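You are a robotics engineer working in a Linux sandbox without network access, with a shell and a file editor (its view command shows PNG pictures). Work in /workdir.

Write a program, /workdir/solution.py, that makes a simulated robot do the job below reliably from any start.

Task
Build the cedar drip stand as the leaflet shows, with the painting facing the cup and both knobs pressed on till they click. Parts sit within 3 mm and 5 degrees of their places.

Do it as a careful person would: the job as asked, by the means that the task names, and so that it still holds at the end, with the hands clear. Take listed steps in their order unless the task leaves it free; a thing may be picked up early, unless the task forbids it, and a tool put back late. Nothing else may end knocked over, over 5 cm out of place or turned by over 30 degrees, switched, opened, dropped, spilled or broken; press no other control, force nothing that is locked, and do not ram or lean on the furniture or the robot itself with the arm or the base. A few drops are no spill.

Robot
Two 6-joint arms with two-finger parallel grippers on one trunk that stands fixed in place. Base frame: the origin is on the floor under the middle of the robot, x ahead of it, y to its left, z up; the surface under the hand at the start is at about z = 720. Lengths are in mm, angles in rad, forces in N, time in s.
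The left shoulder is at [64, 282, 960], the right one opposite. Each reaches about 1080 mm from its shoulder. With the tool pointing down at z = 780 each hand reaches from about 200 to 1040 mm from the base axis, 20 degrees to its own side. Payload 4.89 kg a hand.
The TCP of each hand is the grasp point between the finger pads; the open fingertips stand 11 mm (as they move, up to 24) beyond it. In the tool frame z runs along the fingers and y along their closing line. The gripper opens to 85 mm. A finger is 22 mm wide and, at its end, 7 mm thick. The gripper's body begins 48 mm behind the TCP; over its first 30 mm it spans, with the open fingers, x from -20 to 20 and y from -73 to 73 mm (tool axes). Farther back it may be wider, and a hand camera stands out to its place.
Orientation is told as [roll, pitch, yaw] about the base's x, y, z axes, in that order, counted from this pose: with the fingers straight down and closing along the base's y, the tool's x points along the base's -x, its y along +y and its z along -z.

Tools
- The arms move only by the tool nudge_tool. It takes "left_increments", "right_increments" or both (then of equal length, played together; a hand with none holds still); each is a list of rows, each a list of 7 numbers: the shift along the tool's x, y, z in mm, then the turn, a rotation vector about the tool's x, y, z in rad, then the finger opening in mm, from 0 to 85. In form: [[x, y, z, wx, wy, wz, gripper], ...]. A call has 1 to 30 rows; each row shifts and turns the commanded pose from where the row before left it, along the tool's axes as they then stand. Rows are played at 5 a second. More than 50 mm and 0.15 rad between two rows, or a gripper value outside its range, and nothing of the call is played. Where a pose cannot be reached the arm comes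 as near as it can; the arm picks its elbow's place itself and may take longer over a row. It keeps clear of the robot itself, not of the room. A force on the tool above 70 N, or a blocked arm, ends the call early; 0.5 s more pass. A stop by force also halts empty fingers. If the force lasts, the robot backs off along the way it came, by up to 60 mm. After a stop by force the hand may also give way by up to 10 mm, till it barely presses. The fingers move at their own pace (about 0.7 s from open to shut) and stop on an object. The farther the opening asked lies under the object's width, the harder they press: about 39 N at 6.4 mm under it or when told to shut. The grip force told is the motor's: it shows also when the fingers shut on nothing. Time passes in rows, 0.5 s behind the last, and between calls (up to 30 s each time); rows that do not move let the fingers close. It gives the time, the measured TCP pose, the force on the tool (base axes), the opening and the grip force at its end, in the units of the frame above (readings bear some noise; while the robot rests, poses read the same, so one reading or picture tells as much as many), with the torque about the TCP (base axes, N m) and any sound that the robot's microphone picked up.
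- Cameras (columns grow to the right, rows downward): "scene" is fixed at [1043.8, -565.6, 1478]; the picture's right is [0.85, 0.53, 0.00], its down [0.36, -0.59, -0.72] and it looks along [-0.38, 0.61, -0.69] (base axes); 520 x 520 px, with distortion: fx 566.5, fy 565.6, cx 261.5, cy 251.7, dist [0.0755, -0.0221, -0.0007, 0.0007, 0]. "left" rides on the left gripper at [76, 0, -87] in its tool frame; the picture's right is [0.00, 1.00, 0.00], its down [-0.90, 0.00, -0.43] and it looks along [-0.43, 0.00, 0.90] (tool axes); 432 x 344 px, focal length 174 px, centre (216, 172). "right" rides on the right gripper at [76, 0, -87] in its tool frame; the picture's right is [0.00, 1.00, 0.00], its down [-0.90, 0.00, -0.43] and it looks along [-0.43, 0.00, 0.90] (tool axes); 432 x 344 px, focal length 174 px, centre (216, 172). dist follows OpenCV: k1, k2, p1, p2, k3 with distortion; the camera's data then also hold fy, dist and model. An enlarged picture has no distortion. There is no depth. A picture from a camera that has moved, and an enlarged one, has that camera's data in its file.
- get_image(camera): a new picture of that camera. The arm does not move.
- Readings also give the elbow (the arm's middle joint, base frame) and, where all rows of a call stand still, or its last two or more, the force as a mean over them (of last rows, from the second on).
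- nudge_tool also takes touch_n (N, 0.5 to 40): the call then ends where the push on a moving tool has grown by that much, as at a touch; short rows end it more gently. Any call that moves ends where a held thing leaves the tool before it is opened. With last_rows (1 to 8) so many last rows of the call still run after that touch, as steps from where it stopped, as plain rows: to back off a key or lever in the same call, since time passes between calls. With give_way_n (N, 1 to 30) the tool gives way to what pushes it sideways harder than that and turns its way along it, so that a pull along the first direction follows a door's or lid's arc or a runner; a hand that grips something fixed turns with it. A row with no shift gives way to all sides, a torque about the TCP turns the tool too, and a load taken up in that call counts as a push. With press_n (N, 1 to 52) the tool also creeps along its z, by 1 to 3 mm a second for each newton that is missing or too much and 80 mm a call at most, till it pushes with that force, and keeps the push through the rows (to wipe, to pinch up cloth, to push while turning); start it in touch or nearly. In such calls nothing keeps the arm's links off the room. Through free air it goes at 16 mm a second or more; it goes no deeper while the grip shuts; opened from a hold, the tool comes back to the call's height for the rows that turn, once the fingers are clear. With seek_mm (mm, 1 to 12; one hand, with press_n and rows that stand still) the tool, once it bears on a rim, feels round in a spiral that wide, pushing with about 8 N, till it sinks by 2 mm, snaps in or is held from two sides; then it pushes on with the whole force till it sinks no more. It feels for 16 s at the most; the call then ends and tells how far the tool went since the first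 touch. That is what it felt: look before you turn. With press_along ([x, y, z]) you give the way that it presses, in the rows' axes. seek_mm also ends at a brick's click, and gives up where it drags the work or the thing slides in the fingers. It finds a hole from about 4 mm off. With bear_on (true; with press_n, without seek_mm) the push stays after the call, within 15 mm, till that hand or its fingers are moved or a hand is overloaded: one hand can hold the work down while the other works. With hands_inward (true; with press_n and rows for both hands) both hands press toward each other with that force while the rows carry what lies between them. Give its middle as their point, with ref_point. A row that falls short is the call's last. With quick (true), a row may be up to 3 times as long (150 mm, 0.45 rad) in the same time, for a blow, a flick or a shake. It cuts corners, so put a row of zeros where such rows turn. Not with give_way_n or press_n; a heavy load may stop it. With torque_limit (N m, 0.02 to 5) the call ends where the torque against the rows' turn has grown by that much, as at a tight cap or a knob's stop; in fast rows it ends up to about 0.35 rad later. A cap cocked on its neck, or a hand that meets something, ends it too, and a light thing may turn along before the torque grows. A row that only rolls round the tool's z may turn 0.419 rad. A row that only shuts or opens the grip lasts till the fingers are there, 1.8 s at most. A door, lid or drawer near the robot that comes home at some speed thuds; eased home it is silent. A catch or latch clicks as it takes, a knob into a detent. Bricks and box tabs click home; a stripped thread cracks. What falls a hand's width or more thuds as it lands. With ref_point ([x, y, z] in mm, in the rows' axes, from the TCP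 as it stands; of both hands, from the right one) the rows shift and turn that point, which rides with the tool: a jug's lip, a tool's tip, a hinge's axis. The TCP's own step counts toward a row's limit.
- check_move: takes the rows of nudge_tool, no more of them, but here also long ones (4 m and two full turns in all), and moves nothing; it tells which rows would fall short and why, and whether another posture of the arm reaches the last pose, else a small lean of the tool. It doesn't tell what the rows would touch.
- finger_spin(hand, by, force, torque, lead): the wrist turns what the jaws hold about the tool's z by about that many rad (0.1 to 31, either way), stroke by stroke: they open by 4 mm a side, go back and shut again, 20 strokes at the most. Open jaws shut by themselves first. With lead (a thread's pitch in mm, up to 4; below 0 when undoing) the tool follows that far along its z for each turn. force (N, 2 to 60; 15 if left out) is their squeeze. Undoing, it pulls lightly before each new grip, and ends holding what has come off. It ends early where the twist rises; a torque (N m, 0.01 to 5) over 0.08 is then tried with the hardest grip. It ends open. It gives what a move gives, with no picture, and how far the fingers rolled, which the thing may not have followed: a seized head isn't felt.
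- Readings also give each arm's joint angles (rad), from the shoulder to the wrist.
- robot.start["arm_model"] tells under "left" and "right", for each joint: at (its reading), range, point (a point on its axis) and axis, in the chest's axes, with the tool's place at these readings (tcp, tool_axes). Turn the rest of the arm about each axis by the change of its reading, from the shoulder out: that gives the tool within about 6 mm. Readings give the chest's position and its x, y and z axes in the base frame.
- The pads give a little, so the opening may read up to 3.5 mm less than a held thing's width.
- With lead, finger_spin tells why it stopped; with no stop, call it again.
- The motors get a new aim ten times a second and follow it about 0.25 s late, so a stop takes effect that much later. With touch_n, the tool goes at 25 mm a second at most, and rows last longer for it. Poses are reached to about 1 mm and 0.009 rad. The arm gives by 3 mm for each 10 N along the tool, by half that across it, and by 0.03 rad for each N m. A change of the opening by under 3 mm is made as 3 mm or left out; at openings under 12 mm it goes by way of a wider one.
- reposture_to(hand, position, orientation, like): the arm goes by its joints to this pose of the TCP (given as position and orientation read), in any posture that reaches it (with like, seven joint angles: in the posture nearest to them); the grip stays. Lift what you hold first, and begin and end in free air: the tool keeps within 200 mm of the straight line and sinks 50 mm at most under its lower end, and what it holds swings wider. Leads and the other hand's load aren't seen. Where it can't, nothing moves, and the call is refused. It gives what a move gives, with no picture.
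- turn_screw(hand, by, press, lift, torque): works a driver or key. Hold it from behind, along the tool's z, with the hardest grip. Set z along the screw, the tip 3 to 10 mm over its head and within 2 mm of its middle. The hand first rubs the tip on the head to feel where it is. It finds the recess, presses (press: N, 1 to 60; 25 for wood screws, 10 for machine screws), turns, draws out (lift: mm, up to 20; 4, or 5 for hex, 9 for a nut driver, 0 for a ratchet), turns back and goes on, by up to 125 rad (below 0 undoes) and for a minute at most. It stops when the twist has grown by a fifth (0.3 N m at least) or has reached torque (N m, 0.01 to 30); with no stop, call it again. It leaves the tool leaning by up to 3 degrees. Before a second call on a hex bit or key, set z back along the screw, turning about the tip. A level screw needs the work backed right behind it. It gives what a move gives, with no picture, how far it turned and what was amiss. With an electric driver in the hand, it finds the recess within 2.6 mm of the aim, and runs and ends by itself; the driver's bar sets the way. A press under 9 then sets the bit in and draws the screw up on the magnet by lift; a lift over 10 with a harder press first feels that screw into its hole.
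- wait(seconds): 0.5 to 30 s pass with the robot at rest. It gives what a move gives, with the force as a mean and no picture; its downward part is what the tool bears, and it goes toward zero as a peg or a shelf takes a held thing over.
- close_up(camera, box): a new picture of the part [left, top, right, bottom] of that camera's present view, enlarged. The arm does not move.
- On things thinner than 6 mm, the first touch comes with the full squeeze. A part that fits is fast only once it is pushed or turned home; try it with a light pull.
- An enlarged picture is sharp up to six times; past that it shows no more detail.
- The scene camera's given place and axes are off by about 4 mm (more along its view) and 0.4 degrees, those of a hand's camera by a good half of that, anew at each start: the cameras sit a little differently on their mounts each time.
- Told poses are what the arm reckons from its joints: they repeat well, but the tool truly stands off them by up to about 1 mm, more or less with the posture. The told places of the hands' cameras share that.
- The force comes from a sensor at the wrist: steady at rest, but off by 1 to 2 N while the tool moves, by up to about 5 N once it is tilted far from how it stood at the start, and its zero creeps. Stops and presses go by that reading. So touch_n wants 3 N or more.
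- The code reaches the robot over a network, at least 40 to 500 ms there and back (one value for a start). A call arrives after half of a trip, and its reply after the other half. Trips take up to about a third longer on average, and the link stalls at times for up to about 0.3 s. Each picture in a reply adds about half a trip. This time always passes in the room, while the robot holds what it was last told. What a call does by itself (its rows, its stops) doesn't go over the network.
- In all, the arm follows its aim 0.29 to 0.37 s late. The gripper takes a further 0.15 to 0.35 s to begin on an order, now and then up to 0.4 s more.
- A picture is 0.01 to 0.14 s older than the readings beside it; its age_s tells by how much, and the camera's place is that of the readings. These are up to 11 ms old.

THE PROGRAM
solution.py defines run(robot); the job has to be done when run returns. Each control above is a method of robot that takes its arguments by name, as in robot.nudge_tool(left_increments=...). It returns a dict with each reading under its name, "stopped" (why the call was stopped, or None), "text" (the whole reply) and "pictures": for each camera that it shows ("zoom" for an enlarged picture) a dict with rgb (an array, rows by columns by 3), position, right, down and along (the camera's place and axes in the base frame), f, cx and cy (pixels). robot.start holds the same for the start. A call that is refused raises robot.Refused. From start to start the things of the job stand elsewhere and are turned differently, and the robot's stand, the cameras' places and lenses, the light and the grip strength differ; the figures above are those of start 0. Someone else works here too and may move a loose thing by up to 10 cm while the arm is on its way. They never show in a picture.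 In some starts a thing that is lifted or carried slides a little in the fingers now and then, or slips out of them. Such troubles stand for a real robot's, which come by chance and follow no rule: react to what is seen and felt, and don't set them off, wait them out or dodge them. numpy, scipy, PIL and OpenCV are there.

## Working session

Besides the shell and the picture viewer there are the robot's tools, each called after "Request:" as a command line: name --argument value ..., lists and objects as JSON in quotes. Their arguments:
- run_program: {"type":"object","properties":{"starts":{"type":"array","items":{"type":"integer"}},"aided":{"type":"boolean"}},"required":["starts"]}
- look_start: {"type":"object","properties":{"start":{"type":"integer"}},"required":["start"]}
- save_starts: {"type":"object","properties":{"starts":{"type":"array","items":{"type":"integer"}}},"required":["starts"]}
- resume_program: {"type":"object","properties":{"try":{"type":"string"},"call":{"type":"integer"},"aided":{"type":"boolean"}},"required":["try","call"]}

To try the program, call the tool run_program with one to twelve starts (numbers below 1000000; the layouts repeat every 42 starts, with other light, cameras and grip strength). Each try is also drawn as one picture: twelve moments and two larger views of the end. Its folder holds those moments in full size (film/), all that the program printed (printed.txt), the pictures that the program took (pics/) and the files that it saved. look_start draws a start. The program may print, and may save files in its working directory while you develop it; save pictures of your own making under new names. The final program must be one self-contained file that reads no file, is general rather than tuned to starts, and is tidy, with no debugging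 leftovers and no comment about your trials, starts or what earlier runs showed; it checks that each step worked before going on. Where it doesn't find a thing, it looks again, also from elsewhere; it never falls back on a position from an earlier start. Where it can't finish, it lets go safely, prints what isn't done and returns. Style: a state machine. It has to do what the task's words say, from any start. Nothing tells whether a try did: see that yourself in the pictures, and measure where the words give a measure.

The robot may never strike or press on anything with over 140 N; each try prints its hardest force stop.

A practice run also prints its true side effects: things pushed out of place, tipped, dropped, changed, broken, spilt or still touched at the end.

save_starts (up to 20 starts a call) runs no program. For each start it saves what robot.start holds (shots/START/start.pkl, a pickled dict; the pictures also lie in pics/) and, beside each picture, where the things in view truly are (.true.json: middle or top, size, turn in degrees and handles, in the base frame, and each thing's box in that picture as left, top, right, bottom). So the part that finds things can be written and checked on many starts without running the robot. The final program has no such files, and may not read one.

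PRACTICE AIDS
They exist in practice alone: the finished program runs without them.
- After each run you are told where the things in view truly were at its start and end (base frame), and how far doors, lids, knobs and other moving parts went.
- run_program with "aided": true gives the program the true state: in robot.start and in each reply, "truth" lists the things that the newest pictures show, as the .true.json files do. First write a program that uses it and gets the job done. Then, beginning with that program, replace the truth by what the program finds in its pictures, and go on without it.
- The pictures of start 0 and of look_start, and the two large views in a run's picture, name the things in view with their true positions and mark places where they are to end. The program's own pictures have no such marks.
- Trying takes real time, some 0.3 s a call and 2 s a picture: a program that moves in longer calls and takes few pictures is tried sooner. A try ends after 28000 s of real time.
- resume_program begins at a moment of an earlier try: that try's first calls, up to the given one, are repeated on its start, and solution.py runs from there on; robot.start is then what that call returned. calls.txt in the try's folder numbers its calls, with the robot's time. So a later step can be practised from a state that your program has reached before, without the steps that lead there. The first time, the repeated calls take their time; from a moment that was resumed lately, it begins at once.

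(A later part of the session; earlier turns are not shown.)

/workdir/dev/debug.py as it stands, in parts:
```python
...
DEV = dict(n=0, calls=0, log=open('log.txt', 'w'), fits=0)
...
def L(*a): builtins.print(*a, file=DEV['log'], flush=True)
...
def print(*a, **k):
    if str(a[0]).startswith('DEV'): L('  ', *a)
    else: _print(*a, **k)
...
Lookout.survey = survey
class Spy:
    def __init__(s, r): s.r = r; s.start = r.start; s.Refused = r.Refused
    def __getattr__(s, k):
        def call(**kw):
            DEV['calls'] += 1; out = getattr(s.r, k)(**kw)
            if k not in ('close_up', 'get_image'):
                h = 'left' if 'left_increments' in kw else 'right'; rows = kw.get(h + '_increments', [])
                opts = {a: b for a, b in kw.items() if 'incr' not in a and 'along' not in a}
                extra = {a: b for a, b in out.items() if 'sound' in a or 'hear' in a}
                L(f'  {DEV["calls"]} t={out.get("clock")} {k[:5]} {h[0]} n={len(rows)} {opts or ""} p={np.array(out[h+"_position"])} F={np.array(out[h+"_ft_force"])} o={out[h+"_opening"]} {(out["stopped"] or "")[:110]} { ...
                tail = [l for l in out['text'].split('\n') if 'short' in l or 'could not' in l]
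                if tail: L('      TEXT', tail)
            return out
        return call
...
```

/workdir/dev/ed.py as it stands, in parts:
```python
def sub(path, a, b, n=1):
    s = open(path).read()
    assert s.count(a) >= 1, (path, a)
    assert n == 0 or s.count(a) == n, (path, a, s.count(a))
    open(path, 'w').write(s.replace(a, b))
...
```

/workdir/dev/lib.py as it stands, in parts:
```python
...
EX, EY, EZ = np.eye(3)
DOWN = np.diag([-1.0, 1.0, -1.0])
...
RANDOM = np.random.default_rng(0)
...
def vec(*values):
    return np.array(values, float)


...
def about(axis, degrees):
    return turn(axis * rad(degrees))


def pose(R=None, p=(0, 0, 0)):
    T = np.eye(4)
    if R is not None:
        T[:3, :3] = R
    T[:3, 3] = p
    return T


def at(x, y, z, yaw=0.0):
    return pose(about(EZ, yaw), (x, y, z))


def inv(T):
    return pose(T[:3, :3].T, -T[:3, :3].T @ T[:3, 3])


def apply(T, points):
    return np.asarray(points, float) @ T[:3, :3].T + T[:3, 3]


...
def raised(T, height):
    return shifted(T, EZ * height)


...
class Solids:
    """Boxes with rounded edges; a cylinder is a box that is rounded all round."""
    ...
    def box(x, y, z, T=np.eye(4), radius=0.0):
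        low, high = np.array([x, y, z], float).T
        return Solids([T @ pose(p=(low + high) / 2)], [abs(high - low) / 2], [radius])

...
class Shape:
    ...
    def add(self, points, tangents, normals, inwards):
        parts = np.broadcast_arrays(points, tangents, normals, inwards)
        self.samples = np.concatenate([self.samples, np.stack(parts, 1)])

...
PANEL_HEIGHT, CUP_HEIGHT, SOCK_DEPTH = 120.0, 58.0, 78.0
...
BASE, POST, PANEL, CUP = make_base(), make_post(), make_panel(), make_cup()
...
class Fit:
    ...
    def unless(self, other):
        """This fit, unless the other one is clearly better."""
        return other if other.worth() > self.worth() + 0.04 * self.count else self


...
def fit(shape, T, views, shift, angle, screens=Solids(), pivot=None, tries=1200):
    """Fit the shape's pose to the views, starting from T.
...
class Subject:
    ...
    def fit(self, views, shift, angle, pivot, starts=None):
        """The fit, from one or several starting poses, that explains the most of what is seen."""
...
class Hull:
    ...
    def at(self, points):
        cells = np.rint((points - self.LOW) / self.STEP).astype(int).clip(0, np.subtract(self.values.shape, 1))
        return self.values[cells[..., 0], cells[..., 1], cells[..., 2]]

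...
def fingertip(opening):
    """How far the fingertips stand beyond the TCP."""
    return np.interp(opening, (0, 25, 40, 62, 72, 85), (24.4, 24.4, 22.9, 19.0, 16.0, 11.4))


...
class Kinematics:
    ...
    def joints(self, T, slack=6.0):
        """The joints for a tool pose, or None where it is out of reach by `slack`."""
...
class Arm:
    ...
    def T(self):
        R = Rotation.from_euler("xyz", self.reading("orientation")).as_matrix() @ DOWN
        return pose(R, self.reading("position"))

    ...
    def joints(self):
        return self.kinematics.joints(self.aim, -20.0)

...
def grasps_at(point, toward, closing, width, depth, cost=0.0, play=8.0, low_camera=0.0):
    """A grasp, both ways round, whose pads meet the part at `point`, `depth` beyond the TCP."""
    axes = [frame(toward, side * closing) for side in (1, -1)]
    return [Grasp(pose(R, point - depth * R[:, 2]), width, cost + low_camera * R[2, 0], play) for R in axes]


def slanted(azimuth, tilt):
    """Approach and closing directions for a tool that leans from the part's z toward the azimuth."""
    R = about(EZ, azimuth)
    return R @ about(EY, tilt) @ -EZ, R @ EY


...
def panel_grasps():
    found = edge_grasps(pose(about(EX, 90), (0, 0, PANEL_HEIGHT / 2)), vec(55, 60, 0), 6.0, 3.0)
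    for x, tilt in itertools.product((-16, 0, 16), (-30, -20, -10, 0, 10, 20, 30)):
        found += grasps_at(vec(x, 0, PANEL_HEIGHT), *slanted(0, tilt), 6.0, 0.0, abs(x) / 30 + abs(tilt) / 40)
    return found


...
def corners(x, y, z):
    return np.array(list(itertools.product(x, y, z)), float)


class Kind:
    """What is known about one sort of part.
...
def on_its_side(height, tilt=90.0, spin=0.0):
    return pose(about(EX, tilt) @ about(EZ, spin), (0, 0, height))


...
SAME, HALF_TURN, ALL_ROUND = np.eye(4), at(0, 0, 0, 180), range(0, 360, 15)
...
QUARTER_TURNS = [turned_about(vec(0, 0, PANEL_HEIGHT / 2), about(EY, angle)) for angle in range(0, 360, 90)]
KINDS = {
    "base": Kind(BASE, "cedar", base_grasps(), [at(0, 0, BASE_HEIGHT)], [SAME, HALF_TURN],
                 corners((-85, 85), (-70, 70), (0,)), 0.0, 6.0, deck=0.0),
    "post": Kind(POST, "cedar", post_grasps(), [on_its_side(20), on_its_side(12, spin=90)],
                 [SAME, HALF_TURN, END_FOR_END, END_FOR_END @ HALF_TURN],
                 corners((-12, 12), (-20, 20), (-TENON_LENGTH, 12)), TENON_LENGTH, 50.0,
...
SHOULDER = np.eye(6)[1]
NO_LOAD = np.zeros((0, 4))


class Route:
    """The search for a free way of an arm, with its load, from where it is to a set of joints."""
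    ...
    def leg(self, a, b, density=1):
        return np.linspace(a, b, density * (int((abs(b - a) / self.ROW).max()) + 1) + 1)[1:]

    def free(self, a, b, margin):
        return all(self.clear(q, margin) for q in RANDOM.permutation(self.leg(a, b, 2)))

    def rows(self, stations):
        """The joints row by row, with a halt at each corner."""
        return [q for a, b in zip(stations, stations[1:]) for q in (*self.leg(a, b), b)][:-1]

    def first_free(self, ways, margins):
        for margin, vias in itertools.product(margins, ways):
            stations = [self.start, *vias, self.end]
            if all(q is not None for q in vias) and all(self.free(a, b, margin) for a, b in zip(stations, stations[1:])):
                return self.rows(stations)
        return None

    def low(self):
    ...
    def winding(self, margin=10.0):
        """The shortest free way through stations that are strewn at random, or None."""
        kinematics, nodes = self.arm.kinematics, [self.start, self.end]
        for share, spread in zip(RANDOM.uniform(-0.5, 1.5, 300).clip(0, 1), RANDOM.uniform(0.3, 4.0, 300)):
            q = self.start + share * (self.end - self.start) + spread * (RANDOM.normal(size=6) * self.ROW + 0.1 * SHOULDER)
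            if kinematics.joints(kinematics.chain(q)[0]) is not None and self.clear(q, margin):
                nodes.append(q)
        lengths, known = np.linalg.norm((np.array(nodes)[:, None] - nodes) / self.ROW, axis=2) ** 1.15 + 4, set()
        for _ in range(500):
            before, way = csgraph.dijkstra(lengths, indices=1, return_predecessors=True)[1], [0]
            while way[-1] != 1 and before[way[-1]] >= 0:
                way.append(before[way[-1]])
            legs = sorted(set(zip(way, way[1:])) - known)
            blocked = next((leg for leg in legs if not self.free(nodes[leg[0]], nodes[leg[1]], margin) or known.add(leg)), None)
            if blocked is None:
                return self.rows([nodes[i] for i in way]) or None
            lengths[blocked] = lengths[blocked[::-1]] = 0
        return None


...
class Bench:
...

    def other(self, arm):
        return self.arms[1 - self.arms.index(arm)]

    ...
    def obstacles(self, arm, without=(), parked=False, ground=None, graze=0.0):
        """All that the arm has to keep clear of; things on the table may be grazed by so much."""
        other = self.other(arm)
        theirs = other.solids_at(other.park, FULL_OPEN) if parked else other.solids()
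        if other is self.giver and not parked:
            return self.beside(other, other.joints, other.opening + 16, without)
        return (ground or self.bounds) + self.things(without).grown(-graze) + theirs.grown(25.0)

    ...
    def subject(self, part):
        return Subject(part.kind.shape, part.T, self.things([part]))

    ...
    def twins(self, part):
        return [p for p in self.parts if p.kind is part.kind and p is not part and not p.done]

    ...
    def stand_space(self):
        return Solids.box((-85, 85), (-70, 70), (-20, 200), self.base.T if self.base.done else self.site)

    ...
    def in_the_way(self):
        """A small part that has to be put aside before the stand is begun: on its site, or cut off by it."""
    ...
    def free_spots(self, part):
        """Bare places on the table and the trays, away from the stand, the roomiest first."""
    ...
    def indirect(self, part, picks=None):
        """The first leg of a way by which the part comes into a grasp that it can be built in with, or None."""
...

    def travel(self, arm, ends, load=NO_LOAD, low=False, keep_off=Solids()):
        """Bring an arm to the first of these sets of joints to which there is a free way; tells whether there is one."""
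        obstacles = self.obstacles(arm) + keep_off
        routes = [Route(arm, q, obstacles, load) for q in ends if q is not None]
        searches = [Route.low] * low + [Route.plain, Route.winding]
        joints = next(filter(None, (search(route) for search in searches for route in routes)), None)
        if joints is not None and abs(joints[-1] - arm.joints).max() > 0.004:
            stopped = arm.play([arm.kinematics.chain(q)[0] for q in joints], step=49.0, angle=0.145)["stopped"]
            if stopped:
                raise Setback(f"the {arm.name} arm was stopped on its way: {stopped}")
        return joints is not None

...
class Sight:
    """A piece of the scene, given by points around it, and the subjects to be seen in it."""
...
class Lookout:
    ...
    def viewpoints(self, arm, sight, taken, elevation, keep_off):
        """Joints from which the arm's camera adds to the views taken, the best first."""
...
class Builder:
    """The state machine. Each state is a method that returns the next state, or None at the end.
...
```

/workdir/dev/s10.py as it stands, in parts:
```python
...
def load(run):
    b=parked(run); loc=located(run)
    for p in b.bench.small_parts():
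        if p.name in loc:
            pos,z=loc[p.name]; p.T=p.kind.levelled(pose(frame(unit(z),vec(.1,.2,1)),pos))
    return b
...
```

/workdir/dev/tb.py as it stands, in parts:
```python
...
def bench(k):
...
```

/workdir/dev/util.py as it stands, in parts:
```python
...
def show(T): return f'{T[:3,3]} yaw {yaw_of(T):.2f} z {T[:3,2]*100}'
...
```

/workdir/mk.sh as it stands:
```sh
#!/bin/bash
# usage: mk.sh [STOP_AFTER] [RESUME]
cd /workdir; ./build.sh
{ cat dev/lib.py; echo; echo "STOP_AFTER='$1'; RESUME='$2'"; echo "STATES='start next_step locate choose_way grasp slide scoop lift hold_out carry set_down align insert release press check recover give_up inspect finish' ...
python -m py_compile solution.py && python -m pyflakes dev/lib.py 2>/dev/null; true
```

```bash
cd /workdir && cat src/10_geometry.py src/40_arm.py
```

```text
"""Builds the cedar drip stand: base, posts, panel, cup, top board, knobs, sock.

Every part is found by fitting its shape to the edges in the pictures. Grasps and
paths are picked with a model of the arms and of what stands on the table. A state
machine takes the leaflet's steps in order and checks each one before the next.
Poses are 4x4 matrices in the robot's base frame; lengths are in mm.
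"""
import contextlib
import itertools

import cv2
import numpy as np
from scipy import ndimage
from scipy.sparse import csgraph
from scipy.spatial.transform import Rotation

EX, EY, EZ = np.eye(3)
DOWN = np.diag([-1.0, 1.0, -1.0])
HANDS = ("left", "right")
RANDOM = np.random.default_rng(0)
rad = np.radians


class Setback(Exception):
    """A step did not go as it should; the state machine decides what follows."""


# ---------------------------------------------------------------- poses

def vec(*values):
    return np.array(values, float)


def unit(v):
    return v / np.maximum(np.linalg.norm(v, axis=-1, keepdims=True), 1e-9)


def turn(rotvec):
    return cv2.Rodrigues(np.asarray(rotvec, float))[0]


def turn_of(R):
    return Rotation.from_matrix(R).as_rotvec()


def about(axis, degrees):
    return turn(axis * rad(degrees))


def pose(R=None, p=(0, 0, 0)):
    T = np.eye(4)
    if R is not None:
        T[:3, :3] = R
    T[:3, 3] = p
    return T


def at(x, y, z, yaw=0.0):
    return pose(about(EZ, yaw), (x, y, z))


def inv(T):
    return pose(T[:3, :3].T, -T[:3, :3].T @ T[:3, 3])


def apply(T, points):
    return np.asarray(points, float) @ T[:3, :3].T + T[:3, 3]


def shifted(T, by):
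    return pose(T[:3, :3], T[:3, 3] + by)


def raised(T, height):
    return shifted(T, EZ * height)


def backed(T, distance):
    return shifted(T, -T[:3, 2] * distance)


def frame(z, y):
    """The rotation with this z axis whose y axis is nearest to the given one."""
    z = unit(np.asarray(z, float))
    x = unit(np.cross(y, z))
    return np.column_stack([x, np.cross(z, x), z])


def blend(A, B, share):
    R = A[:3, :3] @ turn(share * turn_of(A[:3, :3].T @ B[:3, :3]))
    return pose(R, A[:3, 3] + share * (B[:3, 3] - A[:3, 3]))


def gap(A, B):
    """Distance in mm and angle in degrees between two poses."""
    angle = np.linalg.norm(turn_of(A[:3, :3].T @ B[:3, :3]))
    return np.linalg.norm(A[:3, 3] - B[:3, 3]), np.degrees(angle)


def yaw_of(T):
    return np.degrees(np.arctan2(T[1, 0], T[0, 0]))


def tilt_of(T):
    return np.degrees(np.arccos(np.clip(T[2, 2], -1, 1)))


def wrap(degrees):
    return (degrees + 180.0) % 360.0 - 180.0


class Solids:
    """Boxes with rounded edges; a cylinder is a box that is rounded all round."""

    def __init__(self, poses=(), halves=(), radii=()):
        self.poses = np.array(poses, float).reshape(-1, 4, 4)
        self.halves = np.array(halves, float).reshape(-1, 3)
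        self.radii = np.array(radii, float).reshape(-1)

    @staticmethod
    def box(x, y, z, T=np.eye(4), radius=0.0):
        low, high = np.array([x, y, z], float).T
        return Solids([T @ pose(p=(low + high) / 2)], [abs(high - low) / 2], [radius])

    @staticmethod
    def cylinder(radius, z, T=np.eye(4)):
        return Solids.box((-radius, radius), (-radius, radius), z, T, radius)

    def __add__(self, other):
        return Solids(np.concatenate([self.poses, other.poses]),
                      np.concatenate([self.halves, other.halves]),
                      np.concatenate([self.radii, other.radii]))

    def placed(self, T):
        return Solids(T @ self.poses, self.halves, self.radii)

    def local(self, points):
        offsets = np.einsum("bi,bij->bj", self.poses[:, :3, 3], self.poses[:, :3, :3])
        return points @ self.poses[:, :3, :3] - offsets[:, None]

    def grown(self, by):
        return Solids(self.poses, self.halves + by, self.radii + by * (self.radii > 0))

    def distances(self, points):
        """Signed distances from each solid (rows) to each point (columns)."""
        d = abs(self.local(points)) - self.halves[:, None]
        r = self.radii[:, None]
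        u, v, w = d[..., 0] + r, d[..., 1] + r, d[..., 2]
        side = np.sqrt(np.maximum(u, 0) ** 2 + np.maximum(v, 0) ** 2) + np.minimum(np.maximum(u, v), 0) - r
        return np.sqrt(np.maximum(side, 0) ** 2 + np.maximum(w, 0) ** 2) + np.minimum(np.maximum(side, w), 0)

    def room(self, lining):
        """The least gap between the solids and these balls, as far as it is under 60 mm."""
        rough = self.distances(lining[::8, :3]) - lining[::8, 3]
        near = rough.min(1) < 160
        close = Solids(self.poses[near], self.halves[near], self.radii[near])
        return (close.distances(lining[:, :3]) - lining[:, 3]).min(initial=60.0)

    def hide(self, eye, points, grow=0.0):
        """Which of the points the solids hide from the eye."""
        return (self.hits(eye, points, grow) < 1).any(0)

    def hits(self, eye, points, grow=0.0):
        """After what share of the way from the eye to each point (columns) each solid (rows) is met."""
        start = self.local(eye[None])
        way = self.local(points) - start
        way[abs(way) < 1e-6] = 1e-6
        half = np.maximum(self.halves + grow, 0.05)[:, None]
        a, b = (-half - start) / way, (half - start) / way
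        enter, leave = np.minimum(a, b).max(2), np.maximum(a, b).min(2)
        round_ = self.radii > 0
        if round_.any():
            s, w = start[round_, :, :2], way[round_, :, :2]
            ww, sw = (w * w).sum(2), (s * w).sum(2)
            room = sw * sw - ww * ((s * s).sum(2) - half[round_, :, 0] ** 2)
            root = np.sqrt(np.maximum(room, 0))
            enter[round_] = np.maximum(enter[round_], (-sw - root) / ww)
            leave[round_] = np.minimum(leave[round_], (-sw + root) / ww)
        return np.where((enter < leave) & (leave > 0), enter, np.inf)


def balls(solids, size):
    """Balls (x, y, z, radius) of about this radius that line the solids."""
    found = []
    for T, half, radius in zip(solids.poses, solids.halves, solids.radii):
        r = min(size, half.min())
        ticks = [np.linspace(r - h, h - r, int(np.ceil(2 * (h - r) / (1.6 * size))) + 1) for h in half]
        grid = np.array(list(itertools.product(*ticks)))
        grid = grid[(abs(grid) > half - r - 1e-6).any(1)]
        if radius:
            spread = np.maximum(np.hypot(grid[:, 0], grid[:, 1]), 1e-6)
            grid[:, :2] *= (abs(grid[:, :2]).max(1) / spread)[:, None]
        found.append(np.column_stack([apply(T, grid), np.full(len(grid), r)]))
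    return np.concatenate(found)


def moved_balls(T, B):
    return np.column_stack([apply(T, B[:, :3]), B[:, 3]])


# ---------------------------------------------------------------- the arms

UPPER_ARM, FOREARM, WRIST_SIDE, WRIST_LINK, TOOL_LENGTH = 425.0, 392.0, 134.0, 100.0, 242.0
FULL_OPEN = 85.0
PALM = Solids.box((-20, 20), (-38, 38), (-110, -48))


def fingertip(opening):
    """How far the fingertips stand beyond the TCP."""
    return np.interp(opening, (0, 25, 40, 62, 72, 85), (24.4, 24.4, 22.9, 19.0, 16.0, 11.4))


def bar(a, b, half_width):
    """A link of the fingers between two points of the tool's y-z plane."""
    along = pose(frame(b - a, np.cross(b - a, EX)), a)
    return Solids.box((-half_width, half_width), (-6, 6), (-5, np.linalg.norm(b - a) + 5), along)


def finger_solids(opening):
    """The pads, and the parallel links that carry them."""
    tip, y = fingertip(opening), opening / 2
    swing = np.degrees(np.arcsin((y - 5.4) / 57.2))
    link, inner, outer = about(EX, -swing) @ vec(0, 0, 57.2), vec(0, 12.7, -76.6), vec(0, 30.6, -83.1)
    knuckle = outer + about(EX, 40.5 - swing) @ vec(0, 31.5, -3.8)
    pads = Solids.box((-11, 11), (y, y + 7), (tip - 38, tip)) + Solids.box((-8, 8), (y + 7, y + 13), (tip - 38, tip - 6))
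    links = (bar(inner, inner + link, 19.5) + bar(outer, knuckle, 14) + bar(knuckle, outer + link, 14)
             + Solids.box((-14, 14), (y + 3, y + 26), (tip - 56, tip - 38)))
    return pads + pads.placed(at(0, 0, 0, 180)), links + links.placed(at(0, 0, 0, 180))


def hand_solids(mount):
    """The hand's rigid parts: palm, body, the camera on its stalk and the box opposite."""
    return (PALM + Solids.cylinder(42, (-200, -104))
            + Solids.box((-55, -27), (-15, 15), (-123, -85))
            + Solids.box((-14, 14), (-14, 14), (-28, 0), mount)
            + Solids.box((36, 72), (-8, 8), (-128, -100)))


class Kinematics:
    """One arm, elbow up and wrist down. Joints: swing, shoulder, elbow, pitch, lean, roll."""

    def __init__(self, foot):
        self.foot = np.asarray(foot, float)
        self.side = -np.sign(self.foot[1])

    def joints(self, T, slack=6.0):
        """The joints for a tool pose, or None where it is out of reach by `slack`."""
        z = T[:3, 2]
        wrist = T[:3, 3] - TOOL_LENGTH * z - self.foot
        spread = np.hypot(wrist[0], wrist[1])
        if spread < 2 * WRIST_SIDE or z[2] > 0.05:
            return None
        swing = np.arctan2(wrist[1], wrist[0]) - np.arcsin(self.side * WRIST_SIDE / spread)
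        ahead, across = vec(np.cos(swing), np.sin(swing), 0), vec(-np.sin(swing), np.cos(swing), 0)
        lean, pitch = np.arcsin(np.clip(z @ across, -1, 1)), np.arctan2(z @ ahead, -z[2])
        link = np.cos(pitch) * ahead + np.sin(pitch) * EZ
        roll = np.arctan2(T[:3, 1] @ link, -T[:3, 0] @ link)
        r, h = wrist @ ahead - WRIST_LINK * np.cos(pitch), wrist[2] - WRIST_LINK * np.sin(pitch)
        span = np.hypot(r, h)
        if not 200 < span < UPPER_ARM + FOREARM - slack or not 0.004 * slack - 1 < self.side * lean < 1.3:
            return None
        if abs(roll) > 3.05 - 0.01 * slack or not -1.3 < pitch < 1.5:
            return None
        elbow = np.arccos(np.clip((span ** 2 - UPPER_ARM ** 2 - FOREARM ** 2) / (2 * UPPER_ARM * FOREARM), -1, 1))
        shoulder = np.arctan2(h, r) + np.arctan2(FOREARM * np.sin(elbow), UPPER_ARM + FOREARM * np.cos(elbow))
        return vec(swing, shoulder, elbow, pitch, lean, roll)

    def spare(self, q):
        """How much farther the arm could stretch."""
        return UPPER_ARM + FOREARM - abs(UPPER_ARM + FOREARM * np.exp(1j * q[2]))

    def chain(self, q):
        """The tool's pose and the arm's links as (start, end, radius)."""
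        swing, shoulder, elbow, pitch, lean, roll = q
        ahead, across = vec(np.cos(swing), np.sin(swing), 0), vec(-np.sin(swing), np.cos(swing), 0)
        inward = self.side * across

        def slope(angle):
            return np.cos(angle) * ahead + np.sin(angle) * EZ

        bend = self.foot + UPPER_ARM * slope(shoulder)
        end = bend + FOREARM * slope(shoulder - elbow)
        knuckle, link = end + WRIST_SIDE * inward, slope(pitch)
        wrist = knuckle + WRIST_LINK * link
        z = np.cos(lean) * slope(pitch - np.pi / 2) + np.sin(lean) * across
        x = -np.cos(roll) * link - np.sin(roll) * np.cross(z, link)
        tool = pose(np.column_stack([x, np.cross(z, x), z]), wrist + TOOL_LENGTH * z)
        links = [(self.foot + 138 * inward, bend + 138 * inward, 62), (bend, end, 50),
                 (end - 20 * inward, knuckle, 48), (knuckle - 25 * link, wrist, 46),
                 (wrist - 25 * z, wrist + 50 * z, 46)]
        return tool, links

    def link_balls(self, q):
        return np.array([[*(a + (b - a) * t), r] for a, b, r in self.chain(q)[1]
                         for t in np.linspace(0, 1, int(np.linalg.norm(b - a) / 40) + 2)])

    def link_solids(self, q):
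        solids = Solids()
        for a, b, r in self.chain(q)[1]:
            along = pose(frame(b - a, vec(0.3, 0.5, 0.8)), a)
            solids += Solids.cylinder(r, (-0.7 * r, np.linalg.norm(b - a) + 0.7 * r), along)
        return solids


def make_pads():
    """The open finger pads in the tool's frame, by which a hand's camera is set right."""
    s = Shape("any", 1.0, 0.65)
    for k in (1, -1):
        s.line((11, k * 44.0, -23), (11, k * 44.0, 5), EX, k * EY)
        s.line((11, k * 49.1, -23), (11, k * 49.1, 5), EX, -k * EY)
        s.line((-10.8, k * 42.5, -23), (-10.8, k * 42.5, 5), -k * EY, EX)
        s.line((-6, k * 42.5, 11.0), (6, k * 42.5, 11.0), -k * EY, -EZ, 0.5)
        s.line((11, k * 44.5, -26.45), (11, k * 48.7, -26.45), EX, EZ, 0.3)
        s.line((9.8, k * 44.5, 9.4), (9.8, k * 48.7, 9.4), EX, -EZ, 0.3)
    s.solid(Solids.box((-11, 11), (-42, 42), (-20, 11)), screen=False)
    return s


PADS = make_pads()


class Arm:
    """One arm with its hand and camera: what it was told, what it reads and what it holds."""

    def __init__(self, robot, name, readings):
        self.robot, self.name, self.readings = robot, name, readings
        foot = vec(*readings["chest position"]) + readings["arm_model"][name]["point"][0]
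        self.kinematics = Kinematics(foot)
        self.aim, self.grip = self.T, FULL_OPEN
        picture = robot.start["pictures"][name]
        self.mount = inv(self.T) @ View(picture).T
        self.focal, self.centre = picture["f"], vec(picture["cx"], picture["cy"])
        self.size = vec(*picture["rgb"].shape[1::-1])
        self.body = hand_solids(self.mount)
        self.body_balls = balls(self.body, 14)
        self.finger_balls = {}
        self.tint, self.calibrated, self.heard_click = np.zeros(2), False, False
        self.park = self.kinematics.joints(pose(DOWN, (450, 1.25 * foot[1], 1190)))

    def reading(self, key):
        return self.readings[f"{self.name}_{key}"]

    @property
    def T(self):
        R = Rotation.from_euler("xyz", self.reading("orientation")).as_matrix() @ DOWN
        return pose(R, self.reading("position"))

    @property
    def opening(self):
        return self.reading("opening")

    @property
    def grips(self):
        """Whether something keeps the fingers from shutting as far as they were told."""
        return self.opening > self.grip + 2.5

    def note(self, reply):
        self.readings.update(reply)
        self.heard_click |= any(sound in str(reply.get("heard")) for sound in ("snap", "click"))
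        return reply

    @property
    def joints(self):
        return self.kinematics.joints(self.aim, -20.0)

    def balls_at(self, opening):
        """Balls that line the pads, and the rest of the hand, with the room that each should keep."""
        key = round(opening)
        if key not in self.finger_balls:
            pads, links = finger_solids(key)
            self.finger_balls[key] = (balls(pads, 3.5) + vec(0, 0, 0, 1.5),
                                      np.vstack([balls(links, 7), self.body_balls]) + vec(0, 0, 0, 3.5))
        return self.finger_balls[key]

    def room(self, q, opening, obstacles, load=np.zeros((0, 4))):
        """The least spare room around the arm, the hand and its load at these joints."""
        hand = moved_balls(self.kinematics.chain(q)[0], np.vstack([*self.balls_at(opening), load]))
        lining = np.vstack([hand, self.kinematics.link_balls(q) + vec(0, 0, 0, 12.0)])
        return obstacles.room(lining)

    def ease(self, poses, opening, obstacles, load=np.zeros((0, 4))):
        """A cost for taking these poses: infinite where one is out of reach or collides."""
        joints = list(itertools.takewhile(np.any, (self.kinematics.joints(T, 10.0) for T in poses)))
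        if len(joints) < len(poses) or np.ptp([q[5] for q in joints]) > 2:
            return np.inf
        room = 10.0
        for q in joints:
            room = min(room, self.room(q, opening, obstacles, load))
            if room < 0:
                return np.inf
        return (10.0 - room) / 12 + max(40 - min(map(self.kinematics.spare, joints)), 0) / 80

    def hand(self, opening):
        return sum(finger_solids(opening), self.body)

    def solids_at(self, q, opening):
        return self.hand(opening).placed(self.kinematics.chain(q)[0]) + self.kinematics.link_solids(q)

    def solids(self, own_view=False):
        """The arm as it stands; for its own camera, only what lies before the lens."""
        if not own_view:
            return self.solids_at(self.joints, self.opening)
        return sum(finger_solids(self.opening), PALM).placed(self.T)

    def play(self, poses, grip=None, step=45.0, angle=0.13, **options):
        """Move through the poses in straight lines; returns the last reply."""
        self.grip = self.grip if grip is None else float(np.clip(grip, 0, FULL_OPEN))
        track = [self.aim]
        for goal in poses:
            start = track[-1]
            distance, degrees = gap(start, goal)
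            n = int(np.ceil(max(distance / step, rad(degrees) / angle, 1e-9)))
            track += [blend(start, goal, (i + 1) / n) for i in range(n)]
        for first in range(0, len(track) - 1, 30):
            piece = track[first:first + 31]
            steps = [inv(a) @ b for a, b in zip(piece, piece[1:])]
            rows = [[*map(float, s[:3, 3]), *map(float, turn_of(s[:3, :3])), self.grip] for s in steps]
            reply = self.note(self.robot.nudge_tool(**{f"{self.name}_increments": rows}, **options))
            self.aim = piece[-1]
            if reply["stopped"]:
                between = [blend(a, b, t) for a, b in zip(piece, piece[1:]) for t in np.linspace(0, 1, 11)]
                self.aim = min(between, key=lambda T: np.dot(gap(T, self.T), (1, 2)))
                break
        distance, degrees = gap(self.aim, self.T)
        if {"press_n", "give_way_n"} & set(options) or distance > 12 or degrees > 4:
            self.aim = self.T
        elif not options:
            self.aim = blend(self.aim, self.T, 0.3)
        return reply

    def reach(self, T, tolerance=0.3):
        """Come to the pose closely, trying again where the joints' steps leave an error."""
        self.play([T])
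        for _ in range(5):
            error = T[:3, 3] - self.T[:3, 3]
            if np.hypot(error[0], error[1]) < tolerance:
                break
            self.play([pose(T[:3, :3] @ turn(RANDOM.normal(size=3) * 0.001), self.aim[:3, 3] + 0.6 * error)])

    def set_fingers(self, opening):
        return self.play([self.aim], opening)

    def sees(self, point):
        """Whether the point lies well within the camera's picture."""
        local = apply(inv(self.T @ self.mount), point)
        return (abs(local[:2]) * self.focal < 0.45 * self.size * local[2]).all()

    def window(self, points, border):
        """The box of the camera's picture that holds the points."""
        local = apply(inv(self.T @ self.mount), points)
        pixels = self.centre + self.focal * local[:, :2] / np.maximum(local[:, 2:], 20)
        return enclosing_box(pixels, self.size, border * self.focal / max(np.median(local[:, 2]), 50))

    def picture(self, points=None, border=8.0):
        """A picture of the whole view, or one enlarged around the points."""
        if points is None:
            picture = self.robot.get_image(camera=self.name)["pictures"][self.name]
        else:
            picture = self.robot.close_up(camera=self.name, box=self.window(points, border))["pictures"]["zoom"]
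        view = View(picture, self.tint)
        view.T, view.screens = self.T @ self.mount, self.solids(own_view=True)
        return view

    def calibrate(self):
        """Find where the camera truly sits, from the open fingers that it sees."""
        views = [self.picture(apply(self.T, list(itertools.product((-11, 11), (42 * k, 50 * k), (-26, 12)))), 7)
                 for k in (1, -1)]
        for view in views:
            view.T, view.screens = self.mount, Solids()
        found = fit(PADS, np.eye(4), views, 5.0, 0.3, pivot=self.mount[:3, 3], tries=4000)
        self.calibrated = found.good
        if self.calibrated:
            self.mount = inv(found.T) @ self.mount


def enclosing_box(pixels, size, border):
    """A box of the picture's proportions around the pixels, for six times at the most."""
    low, high = np.clip(pixels.min(0) - border, 0, size), np.clip(pixels.max(0) + border, 0, size)
    half = size / 2 * np.clip(((high - low) / size).max(), 1 / 6, 1)
    middle = np.clip((low + high) / 2, half, size - half)
    return [round(float(x), 1) for x in (*(middle - half), *(middle + half))]
```

```bash
cd /workdir && python dev/names.py; grep -n "DEV" src/*.py
```

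```text
undefined set()
unused []
self attrs undefined {'sort', 'HIGH', 'ROW', 'append', 'STEP', 'LOW'}
unused consts []
long [681, 789, 820, 1122, 1143, 1262, 1340, 1350, 1358, 1364, 1373, 1464, 1616, 1723, 1786, 1802, 1830, 2065, 2245, 2282, 2561, 2608]
src/80_builder.py:186:            print(f"DEV sits {part.name} {offset:.2f} {found.share:.2f}", (inv(part.T) @ found.T)[:3, 3].round(1))
src/80_builder.py:421:            print(f"DEV short {self.short:.1f}")
src/80_builder.py:468:            print("DEV pressed", force, (arm.T[:3, 3] - T[:3, 3]).round(1), self.clicked)
src/80_builder.py:505:            print(f"DEV inspect {part.name} {offset:.2f} {found.share:.2f}")
```

```bash
cd /workdir && cat dev/names.py | tail -5; awk 'length>120{print FILENAME":"FNR": "length": "$0}' src/*.py; cat dev/ed.py
```

```text
print('unused',[n.name for n in ast.walk(t) if isinstance(n,(ast.FunctionDef,ast.ClassDef)) and n.name not in used|attrs and not n.name.startswith('__')])
stored={n.attr for n in ast.walk(t) if isinstance(n,ast.Attribute) and isinstance(n.ctx,ast.Store)}|{n.name for n in ast.walk(t) if isinstance(n,ast.FunctionDef)}
print('self attrs undefined',{n.attr for n in ast.walk(t) if isinstance(n,ast.Attribute) and isinstance(n.value,ast.Name) and n.value.id in('self','bench','arm','part','kind','lookout','found','plan','grasp')}-stored)
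print('unused consts',[x.id for n in t.body if isinstance(n,ast.Assign) for x in ast.walk(n.targets[0]) if isinstance(x,ast.Name) and x.id not in used])
print('long',[i+1 for i,l in enumerate(src.split('\n')) if len(l)>120])
src/30_vision.py:233: 123:             fits = [fit(self.shape, f.T, views, np.multiply(shift, 0.3), np.multiply(angle, 0.3), self.screens, pivot, 400)
src/30_vision.py:341: 121:             filled, spare = (self.at(points @ turns.transpose(0, 2, 1) + places[:, None]) for points in (inside, around))
src/40_arm.py:27: 121:     pads = Solids.box((-11, 11), (y, y + 7), (tip - 38, tip)) + Solids.box((-8, 8), (y + 7, y + 13), (tip - 38, tip - 6))
src/50_parts.py:46: 124:     for x, y, azimuth in itertools.product((-0.85, -0.45, 0, 0.45, 0.85), (-0.85, -0.45, 0, 0.45, 0.85), range(0, 360, 30)):
src/50_parts.py:67: 122:             found += grasps_at(about(EZ, azimuth) @ vec(0, 25.6, CUP_HEIGHT), *slanted(azimuth, tilt), 4.5, 6.0, 3.0, 6.0)
src/50_parts.py:186: 122:     "panel": Kind(PANEL, "pale", panel_grasps(), [on_its_side(3)], QUARTER_TURNS + [T @ HALF_TURN for T in QUARTER_TURNS],
src/60_bench.py:39: 121:             if all(q is not None for q in vias) and all(self.free(a, b, margin) for a, b in zip(stations, stations[1:])):
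src/60_bench.py:49: 122:             poses = [raised(first, height), pose(first[:3, :3], middle), pose(last[:3, :3], middle), raised(last, height)]
src/60_bench.py:57: 121:         return self.first_free([[]] + [[self.start + a * SHOULDER, self.end + b * SHOULDER] for a, b in lifts], (30, 14))
src/60_bench.py:63: 123:             q = self.start + share * (self.end - self.start) + spread * (RANDOM.normal(size=6) * self.ROW + 0.1 * SHOULDER)
src/60_bench.py:72: 128:             blocked = next((leg for leg in legs if not self.free(nodes[leg[0]], nodes[leg[1]], margin) or known.add(leg)), None)
src/60_bench.py:163: 123:         return [(self.base.T if self.base.done else self.site) @ part.seat @ at(0, 0, 0, spin) for spin in part.kind.spins]
src/60_bench.py:315: 130:         for spot, rest in itertools.product(self.free_spots(part) if on_table and kind is not KINDS["panel"] else [], kind.rests):
src/60_bench.py:422: 121:         """Bring an arm to the first of these sets of joints to which there is a free way; tells whether there is one."""
src/65_lever.py:36: 128:     for aside, skew, slant, below in itertools.product(range(-44, 45, 22), range(-48, 49, 16), (20, 32, 42, 52), (12, 8, 5, 3)):
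src/65_lever.py:52: 121:     """Ways, as poses at their bends, by which the flat panel can slide till it juts over the edge of what it lies on."""
src/65_lever.py:80: 122:                 poses = [pose(DOWN @ about(EZ, roll), apply(T, part.kind.middle) + EZ * (3 + fingertip(20))) for T in way]
src/70_lookout.py:231: 122:                 if not self.bench.travel(arm, self.viewpoints(arm, sight, views, elevation, keep_off), keep_off=keep_off):
src/80_builder.py:135: 122:             found = found.unless(subject.fit(views, 3.0, 2.0, kind.middle, [found.T @ twin for twin in kind.twins[2::2]]))
src/80_builder.py:172: 122:         found = self.bench.subject(part).fit(views, (4, 4, 4 + proud / 2), (3, 3, 0.01 if kind.round else 3), kind.middle)
src/80_builder.py:451: 125:         for arm, tilt, azimuth, roll in itertools.product(bench.arms, (0, 10, 20, 30), range(0, 360, 45), (0, 90, 180, 270)):
src/80_builder.py:498: 122:         sight = Sight(apply(bench.base.T, corners((-70, 70), (-90, 30), (0, 200))), 10.0, list(map(bench.subject, loose)))
def sub(path, a, b, n=1):
    s = open(path).read()
    assert s.count(a) >= 1, (path, a)
    assert n == 0 or s.count(a) == n, (path, a, s.count(a))
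    open(path, 'w').write(s.replace(a, b))
G, S, V, A, P, B, K, U = ['/workdir/src/' + f for f in '10_geometry.py 20_shapes.py 30_vision.py 40_arm.py 50_parts.py 60_bench.py 70_lookout.py 80_builder.py'.split()]
```

```bash
cd /workdir && cat src/65_lever.py; sed -n 215,240p src/30_vision.py; sed -n 325,345p src/30_vision.py
```

```text
class Scoop:
    """A way to take the panel where it lies flat with a gap under an edge.

    One pad goes slantwise under that edge, its tip `below` the panel, and the other fingertip
    comes onto the face. As the shut hand rises, the panel swings in between the pads.
    """

    def __init__(self, part, edge, aside, skew, slant, below, side):
        up, out = part.T[:3, 1] * np.sign(part.T[2, 1]), part.T[:3, :3] @ edge
        half, sin, cos = abs(edge) @ vec(55, 0, PANEL_HEIGHT / 2), np.sin(rad(slant)), np.cos(rad(slant))
        rim = pose(frame(up, np.cross(up, out)), apply(part.T, part.kind.middle)) @ at(half, aside, -3)
        R, depth = frame(about(EZ, skew) @ -EX, side * EZ), below / sin - 11 * abs(np.sin(rad(skew)))

        def tool(opening):
            return pose(R, vec(-depth, 0, opening / 2) - R[:, 2] * fingertip(opening))

        self.opening, self.swing = (6 + below) / cos + 4, 2 * half * sin
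        G = rim @ pose(about(EY, -slant)) @ tool(self.opening)
        self.entry = [shifted(G, out * by) for by in (below * cos / sin + 5, -2)]
        self.grasp = Grasp(inv(part.T) @ rim @ tool(6.0), 6.0, 0.0, 8.0)

    def cost(self, arm, obstacles):
        """What it costs this arm, whose fingertips may all but touch the ground."""
        start, end = self.entry
        poses = [raised(end, 2.5), raised(start, 2.5), raised(start, APPROACH), raised(end, self.swing + 35)]
        return arm.ease(poses, self.opening, obstacles)


def best_scoop(bench, part):
    """The surest scoop for the panel, as (arm, scoop); or None."""
    best, least, options = None, np.inf, []
    ground = bench.table if part.T[1, 3] < bench.middle[1, 3] - 400 else bench.bounds
    obstacles = {arm: bench.obstacles(arm, [part], True, ground) for arm in bench.arms}
    for aside, skew, slant, below in itertools.product(range(-44, 45, 22), range(-48, 49, 16), (20, 32, 42, 52), (12, 8, 5, 3)):
        overlap = below / np.sin(rad(slant)) - abs(skew) / 8
        if 3.5 < overlap < 25:
            options.append((12 / overlap + (slant / 42) ** 4 + (aside / 60) ** 2, aside, skew, slant, below))
    for (doubt, *how), edge, side in itertools.product(sorted(options), (EZ, EX, -EX, -EZ), (1, -1)):
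        if doubt > least:
            break
        scoop = Scoop(part, edge, *how, side)
        for arm in bench.arms:
            cost = doubt + scoop.cost(arm, obstacles[arm])
            if cost < least:
                best, least = (arm, scoop), cost
    return best


def slides(bench, part):
    """Ways, as poses at their bends, by which the flat panel can slide till it juts over the edge of what it lies on."""
    middle, around = apply(part.T, part.kind.middle), bench.things([part]) + bench.bounds
    floors = [Solids.box((-155, 155), (-120, 120), (-TRAY_HEIGHT, 0), tray) for tray in bench.trays] + [bench.table]
    floor = min(floors, key=lambda solid: abs(solid.distances(middle[None] - 3 * EZ)).item())
    axes, rim = floor.poses[0, :3, :3], floor.halves[0] - 30
    lining = moved_balls(raised(part.T, 4), part.kind.balls) * (1, 1, 1, 1.3)
    least, ways = min(around.room(lining), 2.0) - 0.3, []
    for heading, length, axis, sign in itertools.product(range(0, 360, 30), (0, 30, 70, 120, 180), (0, 1), (1, -1)):
        via = axes @ about(EZ, heading) @ EX * length
        place = floor.local(middle + via)[0, 0]
        end = via + axes[:, axis] * (sign * rim[axis] - place[axis])
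        if (length or not heading) and (abs(place) < rim + 12)[:2].all():
            ways.append((1.2 * length + np.linalg.norm(end - via), via, end))
    for _, via, end in sorted(ways, key=lambda way: way[0]):
        track = np.vstack([np.linspace(end, via, 30), np.linspace(via, 0 * via, 20)])
        if all(around.room(lining + (*shift, 0)) > least for shift in track):
            yield [shifted(part.T, shift) for shift in (0 * via, via, end)]


def best_slide(bench, part):
    """A slide after which the panel can be scooped, as (arm, tool poses, the panel's last pose); or None."""
    seen, ends = part.T, []
    for way in slides(bench, part) if abs(seen[2, 1]) > 0.998 else []:
        if len(ends) < 6 and all(gap(way[-1], T)[0] > 35 for T in ends):
            ends.append(way[-1])
            part.T = way[-1]
            scoop, part.T = best_scoop(bench, part), seen
            for arm, roll in itertools.product(bench.arms, range(0, 360, 45)) if scoop else []:
                poses = [pose(DOWN @ about(EZ, roll), apply(T, part.kind.middle) + EZ * (3 + fingertip(20))) for T in way]
                track = [blend(a, b, t) for a, b in zip(poses, poses[1:]) for t in np.linspace(0, 1, 6)]
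                if arm.ease(track + [raised(T, APPROACH) for T in poses], 20.0, bench.obstacles(arm, [part], True)) < 1:
                    return arm, poses, way[-1]
    return None

class Subject:
    """A shape in the pose where it is thought to be, with all else that may hide it."""

    def __init__(self, shape, T, screens):
        self.shape, self.T, self.screens = shape, T, screens

    def visible(self, eye, centre, radius):
        """The points of its edges, around the centre, that show from the eye."""
        points = apply(self.T, self.shape.outline(apply(inv(self.T), eye))[:, 0])
        points = points[np.linalg.norm(points - centre, axis=1) < radius]
        return points[~self.screens.hide(eye, points, -0.8)]

    def fit(self, views, shift, angle, pivot, starts=None):
        """The fit, from one or several starting poses, that explains the most of what is seen."""
        fits = [fit(self.shape, T, views, shift, angle, self.screens, pivot, 800) for T in starts or [self.T]]
        fits = sorted(fits, key=lambda f: -f.worth())[:5]
        if starts:
            fits = [fit(self.shape, f.T, views, np.multiply(shift, 0.3), np.multiply(angle, 0.3), self.screens, pivot, 400)
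                    for f in fits]
        return max(fits, key=Fit.worth)


CELL = 4.0
GRID = np.stack(np.meshgrid(np.arange(300, 1164, CELL), np.arange(-760, 704, CELL)), -1)
CELLS = GRID.reshape(-1, 2)
    def lumps(self, count):
        """The middles of the largest filled places."""
        mass = ndimage.gaussian_filter(self.values ** 2, 22 / self.STEP)
        peaks = np.argwhere((mass == ndimage.maximum_filter(mass, 7)) & (mass > 0.01))
        return self.LOW + self.STEP * peaks[np.argsort(-mass[tuple(peaks.T)])[:count]]

    def lodge(self, kind, middle, swarms=24, size=250):
        """(Score, pose) near the middle in which a part lies in the hull and the space around it does not."""
        strewn = RANDOM.uniform(kind.corners[0] - 15, kind.corners[-1] + 15, (6000, 3))
        around = strewn[abs(kind.shape.solids.distances(strewn).min(0) - 12) < 3][:70] - kind.middle
        inside = RANDOM.permutation(kind.balls[:, :3])[:70] - kind.middle
        turns, places = Rotation.random(swarms, RANDOM).as_matrix(), np.tile(middle, (swarms, 1))
        for spread in (2.5, 2.0, 1.3, 0.8, 0.8, 0.5, 0.5, 0.3, 0.3):
            moves = RANDOM.normal(size=(swarms * size, 6)) * spread * (np.arange(swarms * size) % size > 0)[:, None]
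            turns = Rotation.from_rotvec(0.3 * moves[:, 3:]).as_matrix() @ turns.repeat(size, 0)
            places = 9.0 * moves[:, :3] + places.repeat(size, 0)
            filled, spare = (self.at(points @ turns.transpose(0, 2, 1) + places[:, None]) for points in (inside, around))
            scores = filled.mean(1) - 0.6 * spare.mean(1)
            best = scores.reshape(swarms, size).argmax(1) + size * np.arange(swarms)
            turns, places = turns[best], places[best]
        return [(score, pose(R, place - R @ kind.middle)) for score, R, place in zip(scores[best], turns, places)]
```

```bash
cd /workdir && cp -r src bak/src_034b && cd dev && cat > /tmp/e1.py <<'EOF'
from ed import *
LV='/workdir/src/65_lever.py'
sub(V,'''            fits = [fit(self.shape, f.T, views, np.multiply(shift, 0.3), np.multiply(angle, 0.3), self.screens, pivot, 400)
                    for f in fits]
''','''            shift, angle = np.multiply(shift, 0.3), np.multiply(angle, 0.3)
            fits = [fit(self.shape, f.T, views, shift, angle, self.screens, pivot, 400) for f in fits]
''')
sub(V,'''            filled, spare = (self.at(points @ turns.transpose(0, 2, 1) + places[:, None]) for points in (inside, around))
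''','''            filled, spare = (self.at(points @ turns.transpose(0, 2, 1) + places[:, None])
                             for points in (inside, around))
''')
sub(A,'''    pads = Solids.box((-11, 11), (y, y + 7), (tip - 38, tip)) + Solids.box((-8, 8), (y + 7, y + 13), (tip - 38, tip - 6))
''','''    pads = (Solids.box((-11, 11), (y, y + 7), (tip - 38, tip))
            + Solids.box((-8, 8), (y + 7, y + 13), (tip - 38, tip - 6)))
''')
sub(A,'''FULL_OPEN = 85.0
''','''FULL_OPEN = 85.0
NO_LOAD = np.zeros((0, 4))
''')
sub(A,'load=np.zeros((0, 4))','load=NO_LOAD',2)
sub(B,'''NO_LOAD = np.zeros((0, 4))
''','')
sub(P,'''    found = []
    for x, y, azimuth in itertools.product((-0.85, -0.45, 0, 0.45, 0.85), (-0.85, -0.45, 0, 0.45, 0.85), range(0, 360, 30)):
''','''    found, shares = [], (-0.85, -0.45, 0, 0.45, 0.85)
    for x, y, azimuth in itertools.product(shares, shares, range(0, 360, 30)):
''')
sub(P,'''            found += grasps_at(about(EZ, azimuth) @ vec(0, 25.6, CUP_HEIGHT), *slanted(azimuth, tilt), 4.5, 6.0, 3.0, 6.0)
''','''            wall = about(EZ, azimuth) @ vec(0, 25.6, CUP_HEIGHT)
            found += grasps_at(wall, *slanted(azimuth, tilt), 4.5, 6.0, 3.0, 6.0)
''')
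sub(P,'''    "panel": Kind(PANEL, "pale", panel_grasps(), [on_its_side(3)], QUARTER_TURNS + [T @ HALF_TURN for T in QUARTER_TURNS],
''','''    "panel": Kind(PANEL, "pale", panel_grasps(), [on_its_side(3)],
                  QUARTER_TURNS + [T @ HALF_TURN for T in QUARTER_TURNS],
''')
sub(B,'''            stations = [self.start, *vias, self.end]
            if all(q is not None for q in vias) and all(self.free(a, b, margin) for a, b in zip(stations, stations[1:])):
                return self.rows(stations)
''','''            stations = [self.start, *vias, self.end]
            legs = zip(stations, stations[1:])
            if all(q is not None for q in vias) and all(self.free(a, b, margin) for a, b in legs):
                return self.rows(stations)
''')
sub(B,'''            poses = [raised(first, height), pose(first[:3, :3], middle), pose(last[:3, :3], middle), raised(last, height)]
            ways.append([kinematics.joints(T) for T in poses])
''','''            turning = [pose(T[:3, :3], middle) for T in (first, last)]
            ways.append([kinematics.joints(T) for T in (raised(first, height), *turning, raised(last, height))])
''')
sub(B,'''        return self.first_free([[]] + [[self.start + a * SHOULDER, self.end + b * SHOULDER] for a, b in lifts], (30, 14))
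''','''        arches = [[self.start + a * SHOULDER, self.end + b * SHOULDER] for a, b in lifts]
        return self.first_free([[]] + arches, (30, 14))
''')
sub(B,'''            q = self.start + share * (self.end - self.start) + spread * (RANDOM.normal(size=6) * self.ROW + 0.1 * SHOULDER)
''','''            detour = spread * (RANDOM.normal(size=6) * self.ROW + 0.1 * SHOULDER)
            q = self.start + share * (self.end - self.start) + detour
''')
sub(B,'''            legs = sorted(set(zip(way, way[1:])) - known)
            blocked = next((leg for leg in legs if not self.free(nodes[leg[0]], nodes[leg[1]], margin) or known.add(leg)), None)
            if blocked is None:
                return self.rows([nodes[i] for i in way]) or None
            lengths[blocked] = lengths[blocked[::-1]] = 0
''','''            for a, b in sorted(set(zip(way, way[1:])) - known):
                if not self.free(nodes[a], nodes[b], margin):
                    lengths[a, b] = lengths[b, a] = 0
                    break
                known.add((a, b))
            else:
                return self.rows([nodes[i] for i in way]) or None
''')
sub(B,'''        return [(self.base.T if self.base.done else self.site) @ part.seat @ at(0, 0, 0, spin) for spin in part.kind.spins]
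''','''        return [self.stand_pose @ part.seat @ at(0, 0, 0, spin) for spin in part.kind.spins]
''')
sub(B,'''(-20, 200), self.base.T if self.base.done else self.site)''','''(-20, 200), self.stand_pose)''')
sub(B,'''    def other(self, arm):
''','''    @property
    def stand_pose(self):
        return self.base.T if self.base.done else self.site

    def other(self, arm):
''')
sub(B,'''        for spot, rest in itertools.product(self.free_spots(part) if on_table and kind is not KINDS["panel"] else [], kind.rests):
''','''        spots = self.free_spots(part) if on_table and kind is not KINDS["panel"] else []
        for spot, rest in itertools.product(spots, kind.rests):
''')
sub(B,'''"""Bring an arm to the first of these sets of joints to which there is a free way; tells whether there is one."""''','''"""Bring an arm to the first of these sets of joints that has a free way; tells whether one has."""''')
sub(LV,'''    for aside, skew, slant, below in itertools.product(range(-44, 45, 22), range(-48, 49, 16), (20, 32, 42, 52), (12, 8, 5, 3)):
''','''    for aside, skew, slant, below in itertools.product(
            range(-44, 45, 22), range(-48, 49, 16), (20, 32, 42, 52), (12, 8, 5, 3)):
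''')
sub(LV,'''"""Ways, as poses at their bends, by which the flat panel can slide till it juts over the edge of what it lies on."""''','''"""Ways, as poses at their bends, by which the flat panel can slide till it juts over an edge."""''')
sub(LV,'''                poses = [pose(DOWN @ about(EZ, roll), apply(T, part.kind.middle) + EZ * (3 + fingertip(20))) for T in way]
''','''                points = [apply(T, part.kind.middle) + EZ * (3 + fingertip(20)) for T in way]
                poses = [pose(DOWN @ about(EZ, roll), point) for point in points]
''')
sub(K,'''                if not self.bench.travel(arm, self.viewpoints(arm, sight, views, elevation, keep_off), keep_off=keep_off):
''','''                ends = self.viewpoints(arm, sight, views, elevation, keep_off)
                if not self.bench.travel(arm, ends, keep_off=keep_off):
''')
sub(U,'''            found = found.unless(subject.fit(views, 3.0, 2.0, kind.middle, [found.T @ twin for twin in kind.twins[2::2]]))
''','''            turned = [found.T @ twin for twin in kind.twins[2::2]]
            found = found.unless(subject.fit(views, 3.0, 2.0, kind.middle, turned))
''')
sub(U,'''        found = self.bench.subject(part).fit(views, (4, 4, 4 + proud / 2), (3, 3, 0.01 if kind.round else 3), kind.middle)
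''','''        angles = 3, 3, 0.01 if kind.round else 3
        found = self.bench.subject(part).fit(views, (4, 4, 4 + proud / 2), angles, kind.middle)
''')
sub(U,'''        for arm, tilt, azimuth, roll in itertools.product(bench.arms, (0, 10, 20, 30), range(0, 360, 45), (0, 90, 180, 270)):
''','''        for arm, tilt, azimuth, roll in itertools.product(
                bench.arms, (0, 10, 20, 30), range(0, 360, 45), range(0, 360, 90)):
''')
sub(U,'''        sight = Sight(apply(bench.base.T, corners((-70, 70), (-90, 30), (0, 200))), 10.0, list(map(bench.subject, loose)))
''','''        front = apply(bench.base.T, corners((-70, 70), (-90, 30), (0, 200)))
        sight = Sight(front, 10.0, [bench.subject(part) for part in loose])
''')
sub(U,'''            print(f"DEV sits {part.name} {offset:.2f} {found.share:.2f}", (inv(part.T) @ found.T)[:3, 3].round(1))
''','')
sub(U,'''            print(f"DEV short {self.short:.1f}")
''','')
sub(U,'''            print("DEV pressed", force, (arm.T[:3, 3] - T[:3, 3]).round(1), self.clicked)
''','')
sub(U,'''            print(f"DEV inspect {part.name} {offset:.2f} {found.share:.2f}")
''','')
sub('/workdir/dev/debug.py','''class Spy:
''','''_misfit = Builder.misfit
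def misfit(self, part, views, proud=0.0):
    o, f = _misfit(self, part, views, proud); L(f'   DEV misfit {part.name} {o:.2f} {f.share:.2f}', (inv(part.T) @ f.T)[:3, 3].round(1)); return o, f
Builder.misfit = misfit
_glide = Builder.glide
def glide(self, *a, **k):
    out = _glide(self, *a, **k)
    if self.hold is not None: L(f'   DEV short {self.short:.1f}')
    return out
Builder.glide = glide
class Spy:
''')
EOF
PYTHONPATH=. python /tmp/e1.py && cd .. && ./mk.sh && python dev/names.py; grep -n "DEV" src/*.py; cd dev; python s10.py 034_start25; cat > s11.py <<'EOF'
from s10 import *
b=load('034_start25'); be=b.bench
t=time.time(); w=be.in_the_way(); print(w and w.name, time.time()-t)
p=be.indirect(w); print(p.arm.name,p.cost,show(p.goal))
arm=be.arms[1]
r=Route(arm,arm.kinematics.joints(pose(DOWN,(800,-100,900))),be.obstacles(arm),NO_LOAD); t=time.time(); print(len(r.winding()),time.time()-t)
EOF
python s11.py
```

```text
undefined set()
unused []
self attrs undefined {'ROW', 'STEP', 'append', 'sort', 'HIGH', 'LOW'}
unused consts []
long []
034_start25 cup [602. 382.] d=260 n=201 min=0.0 | fir [999.  14.] d=114 n=0 min=99.0 | sec [820. -56.] d=73 n=15 min=4.2 3s
second knob 3.6335229873657227
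left 5.54279776410643 [ 564. -232.  720.] yaw 135.00 z [  0.   0. 100.]
24 0.2431943416595459
```

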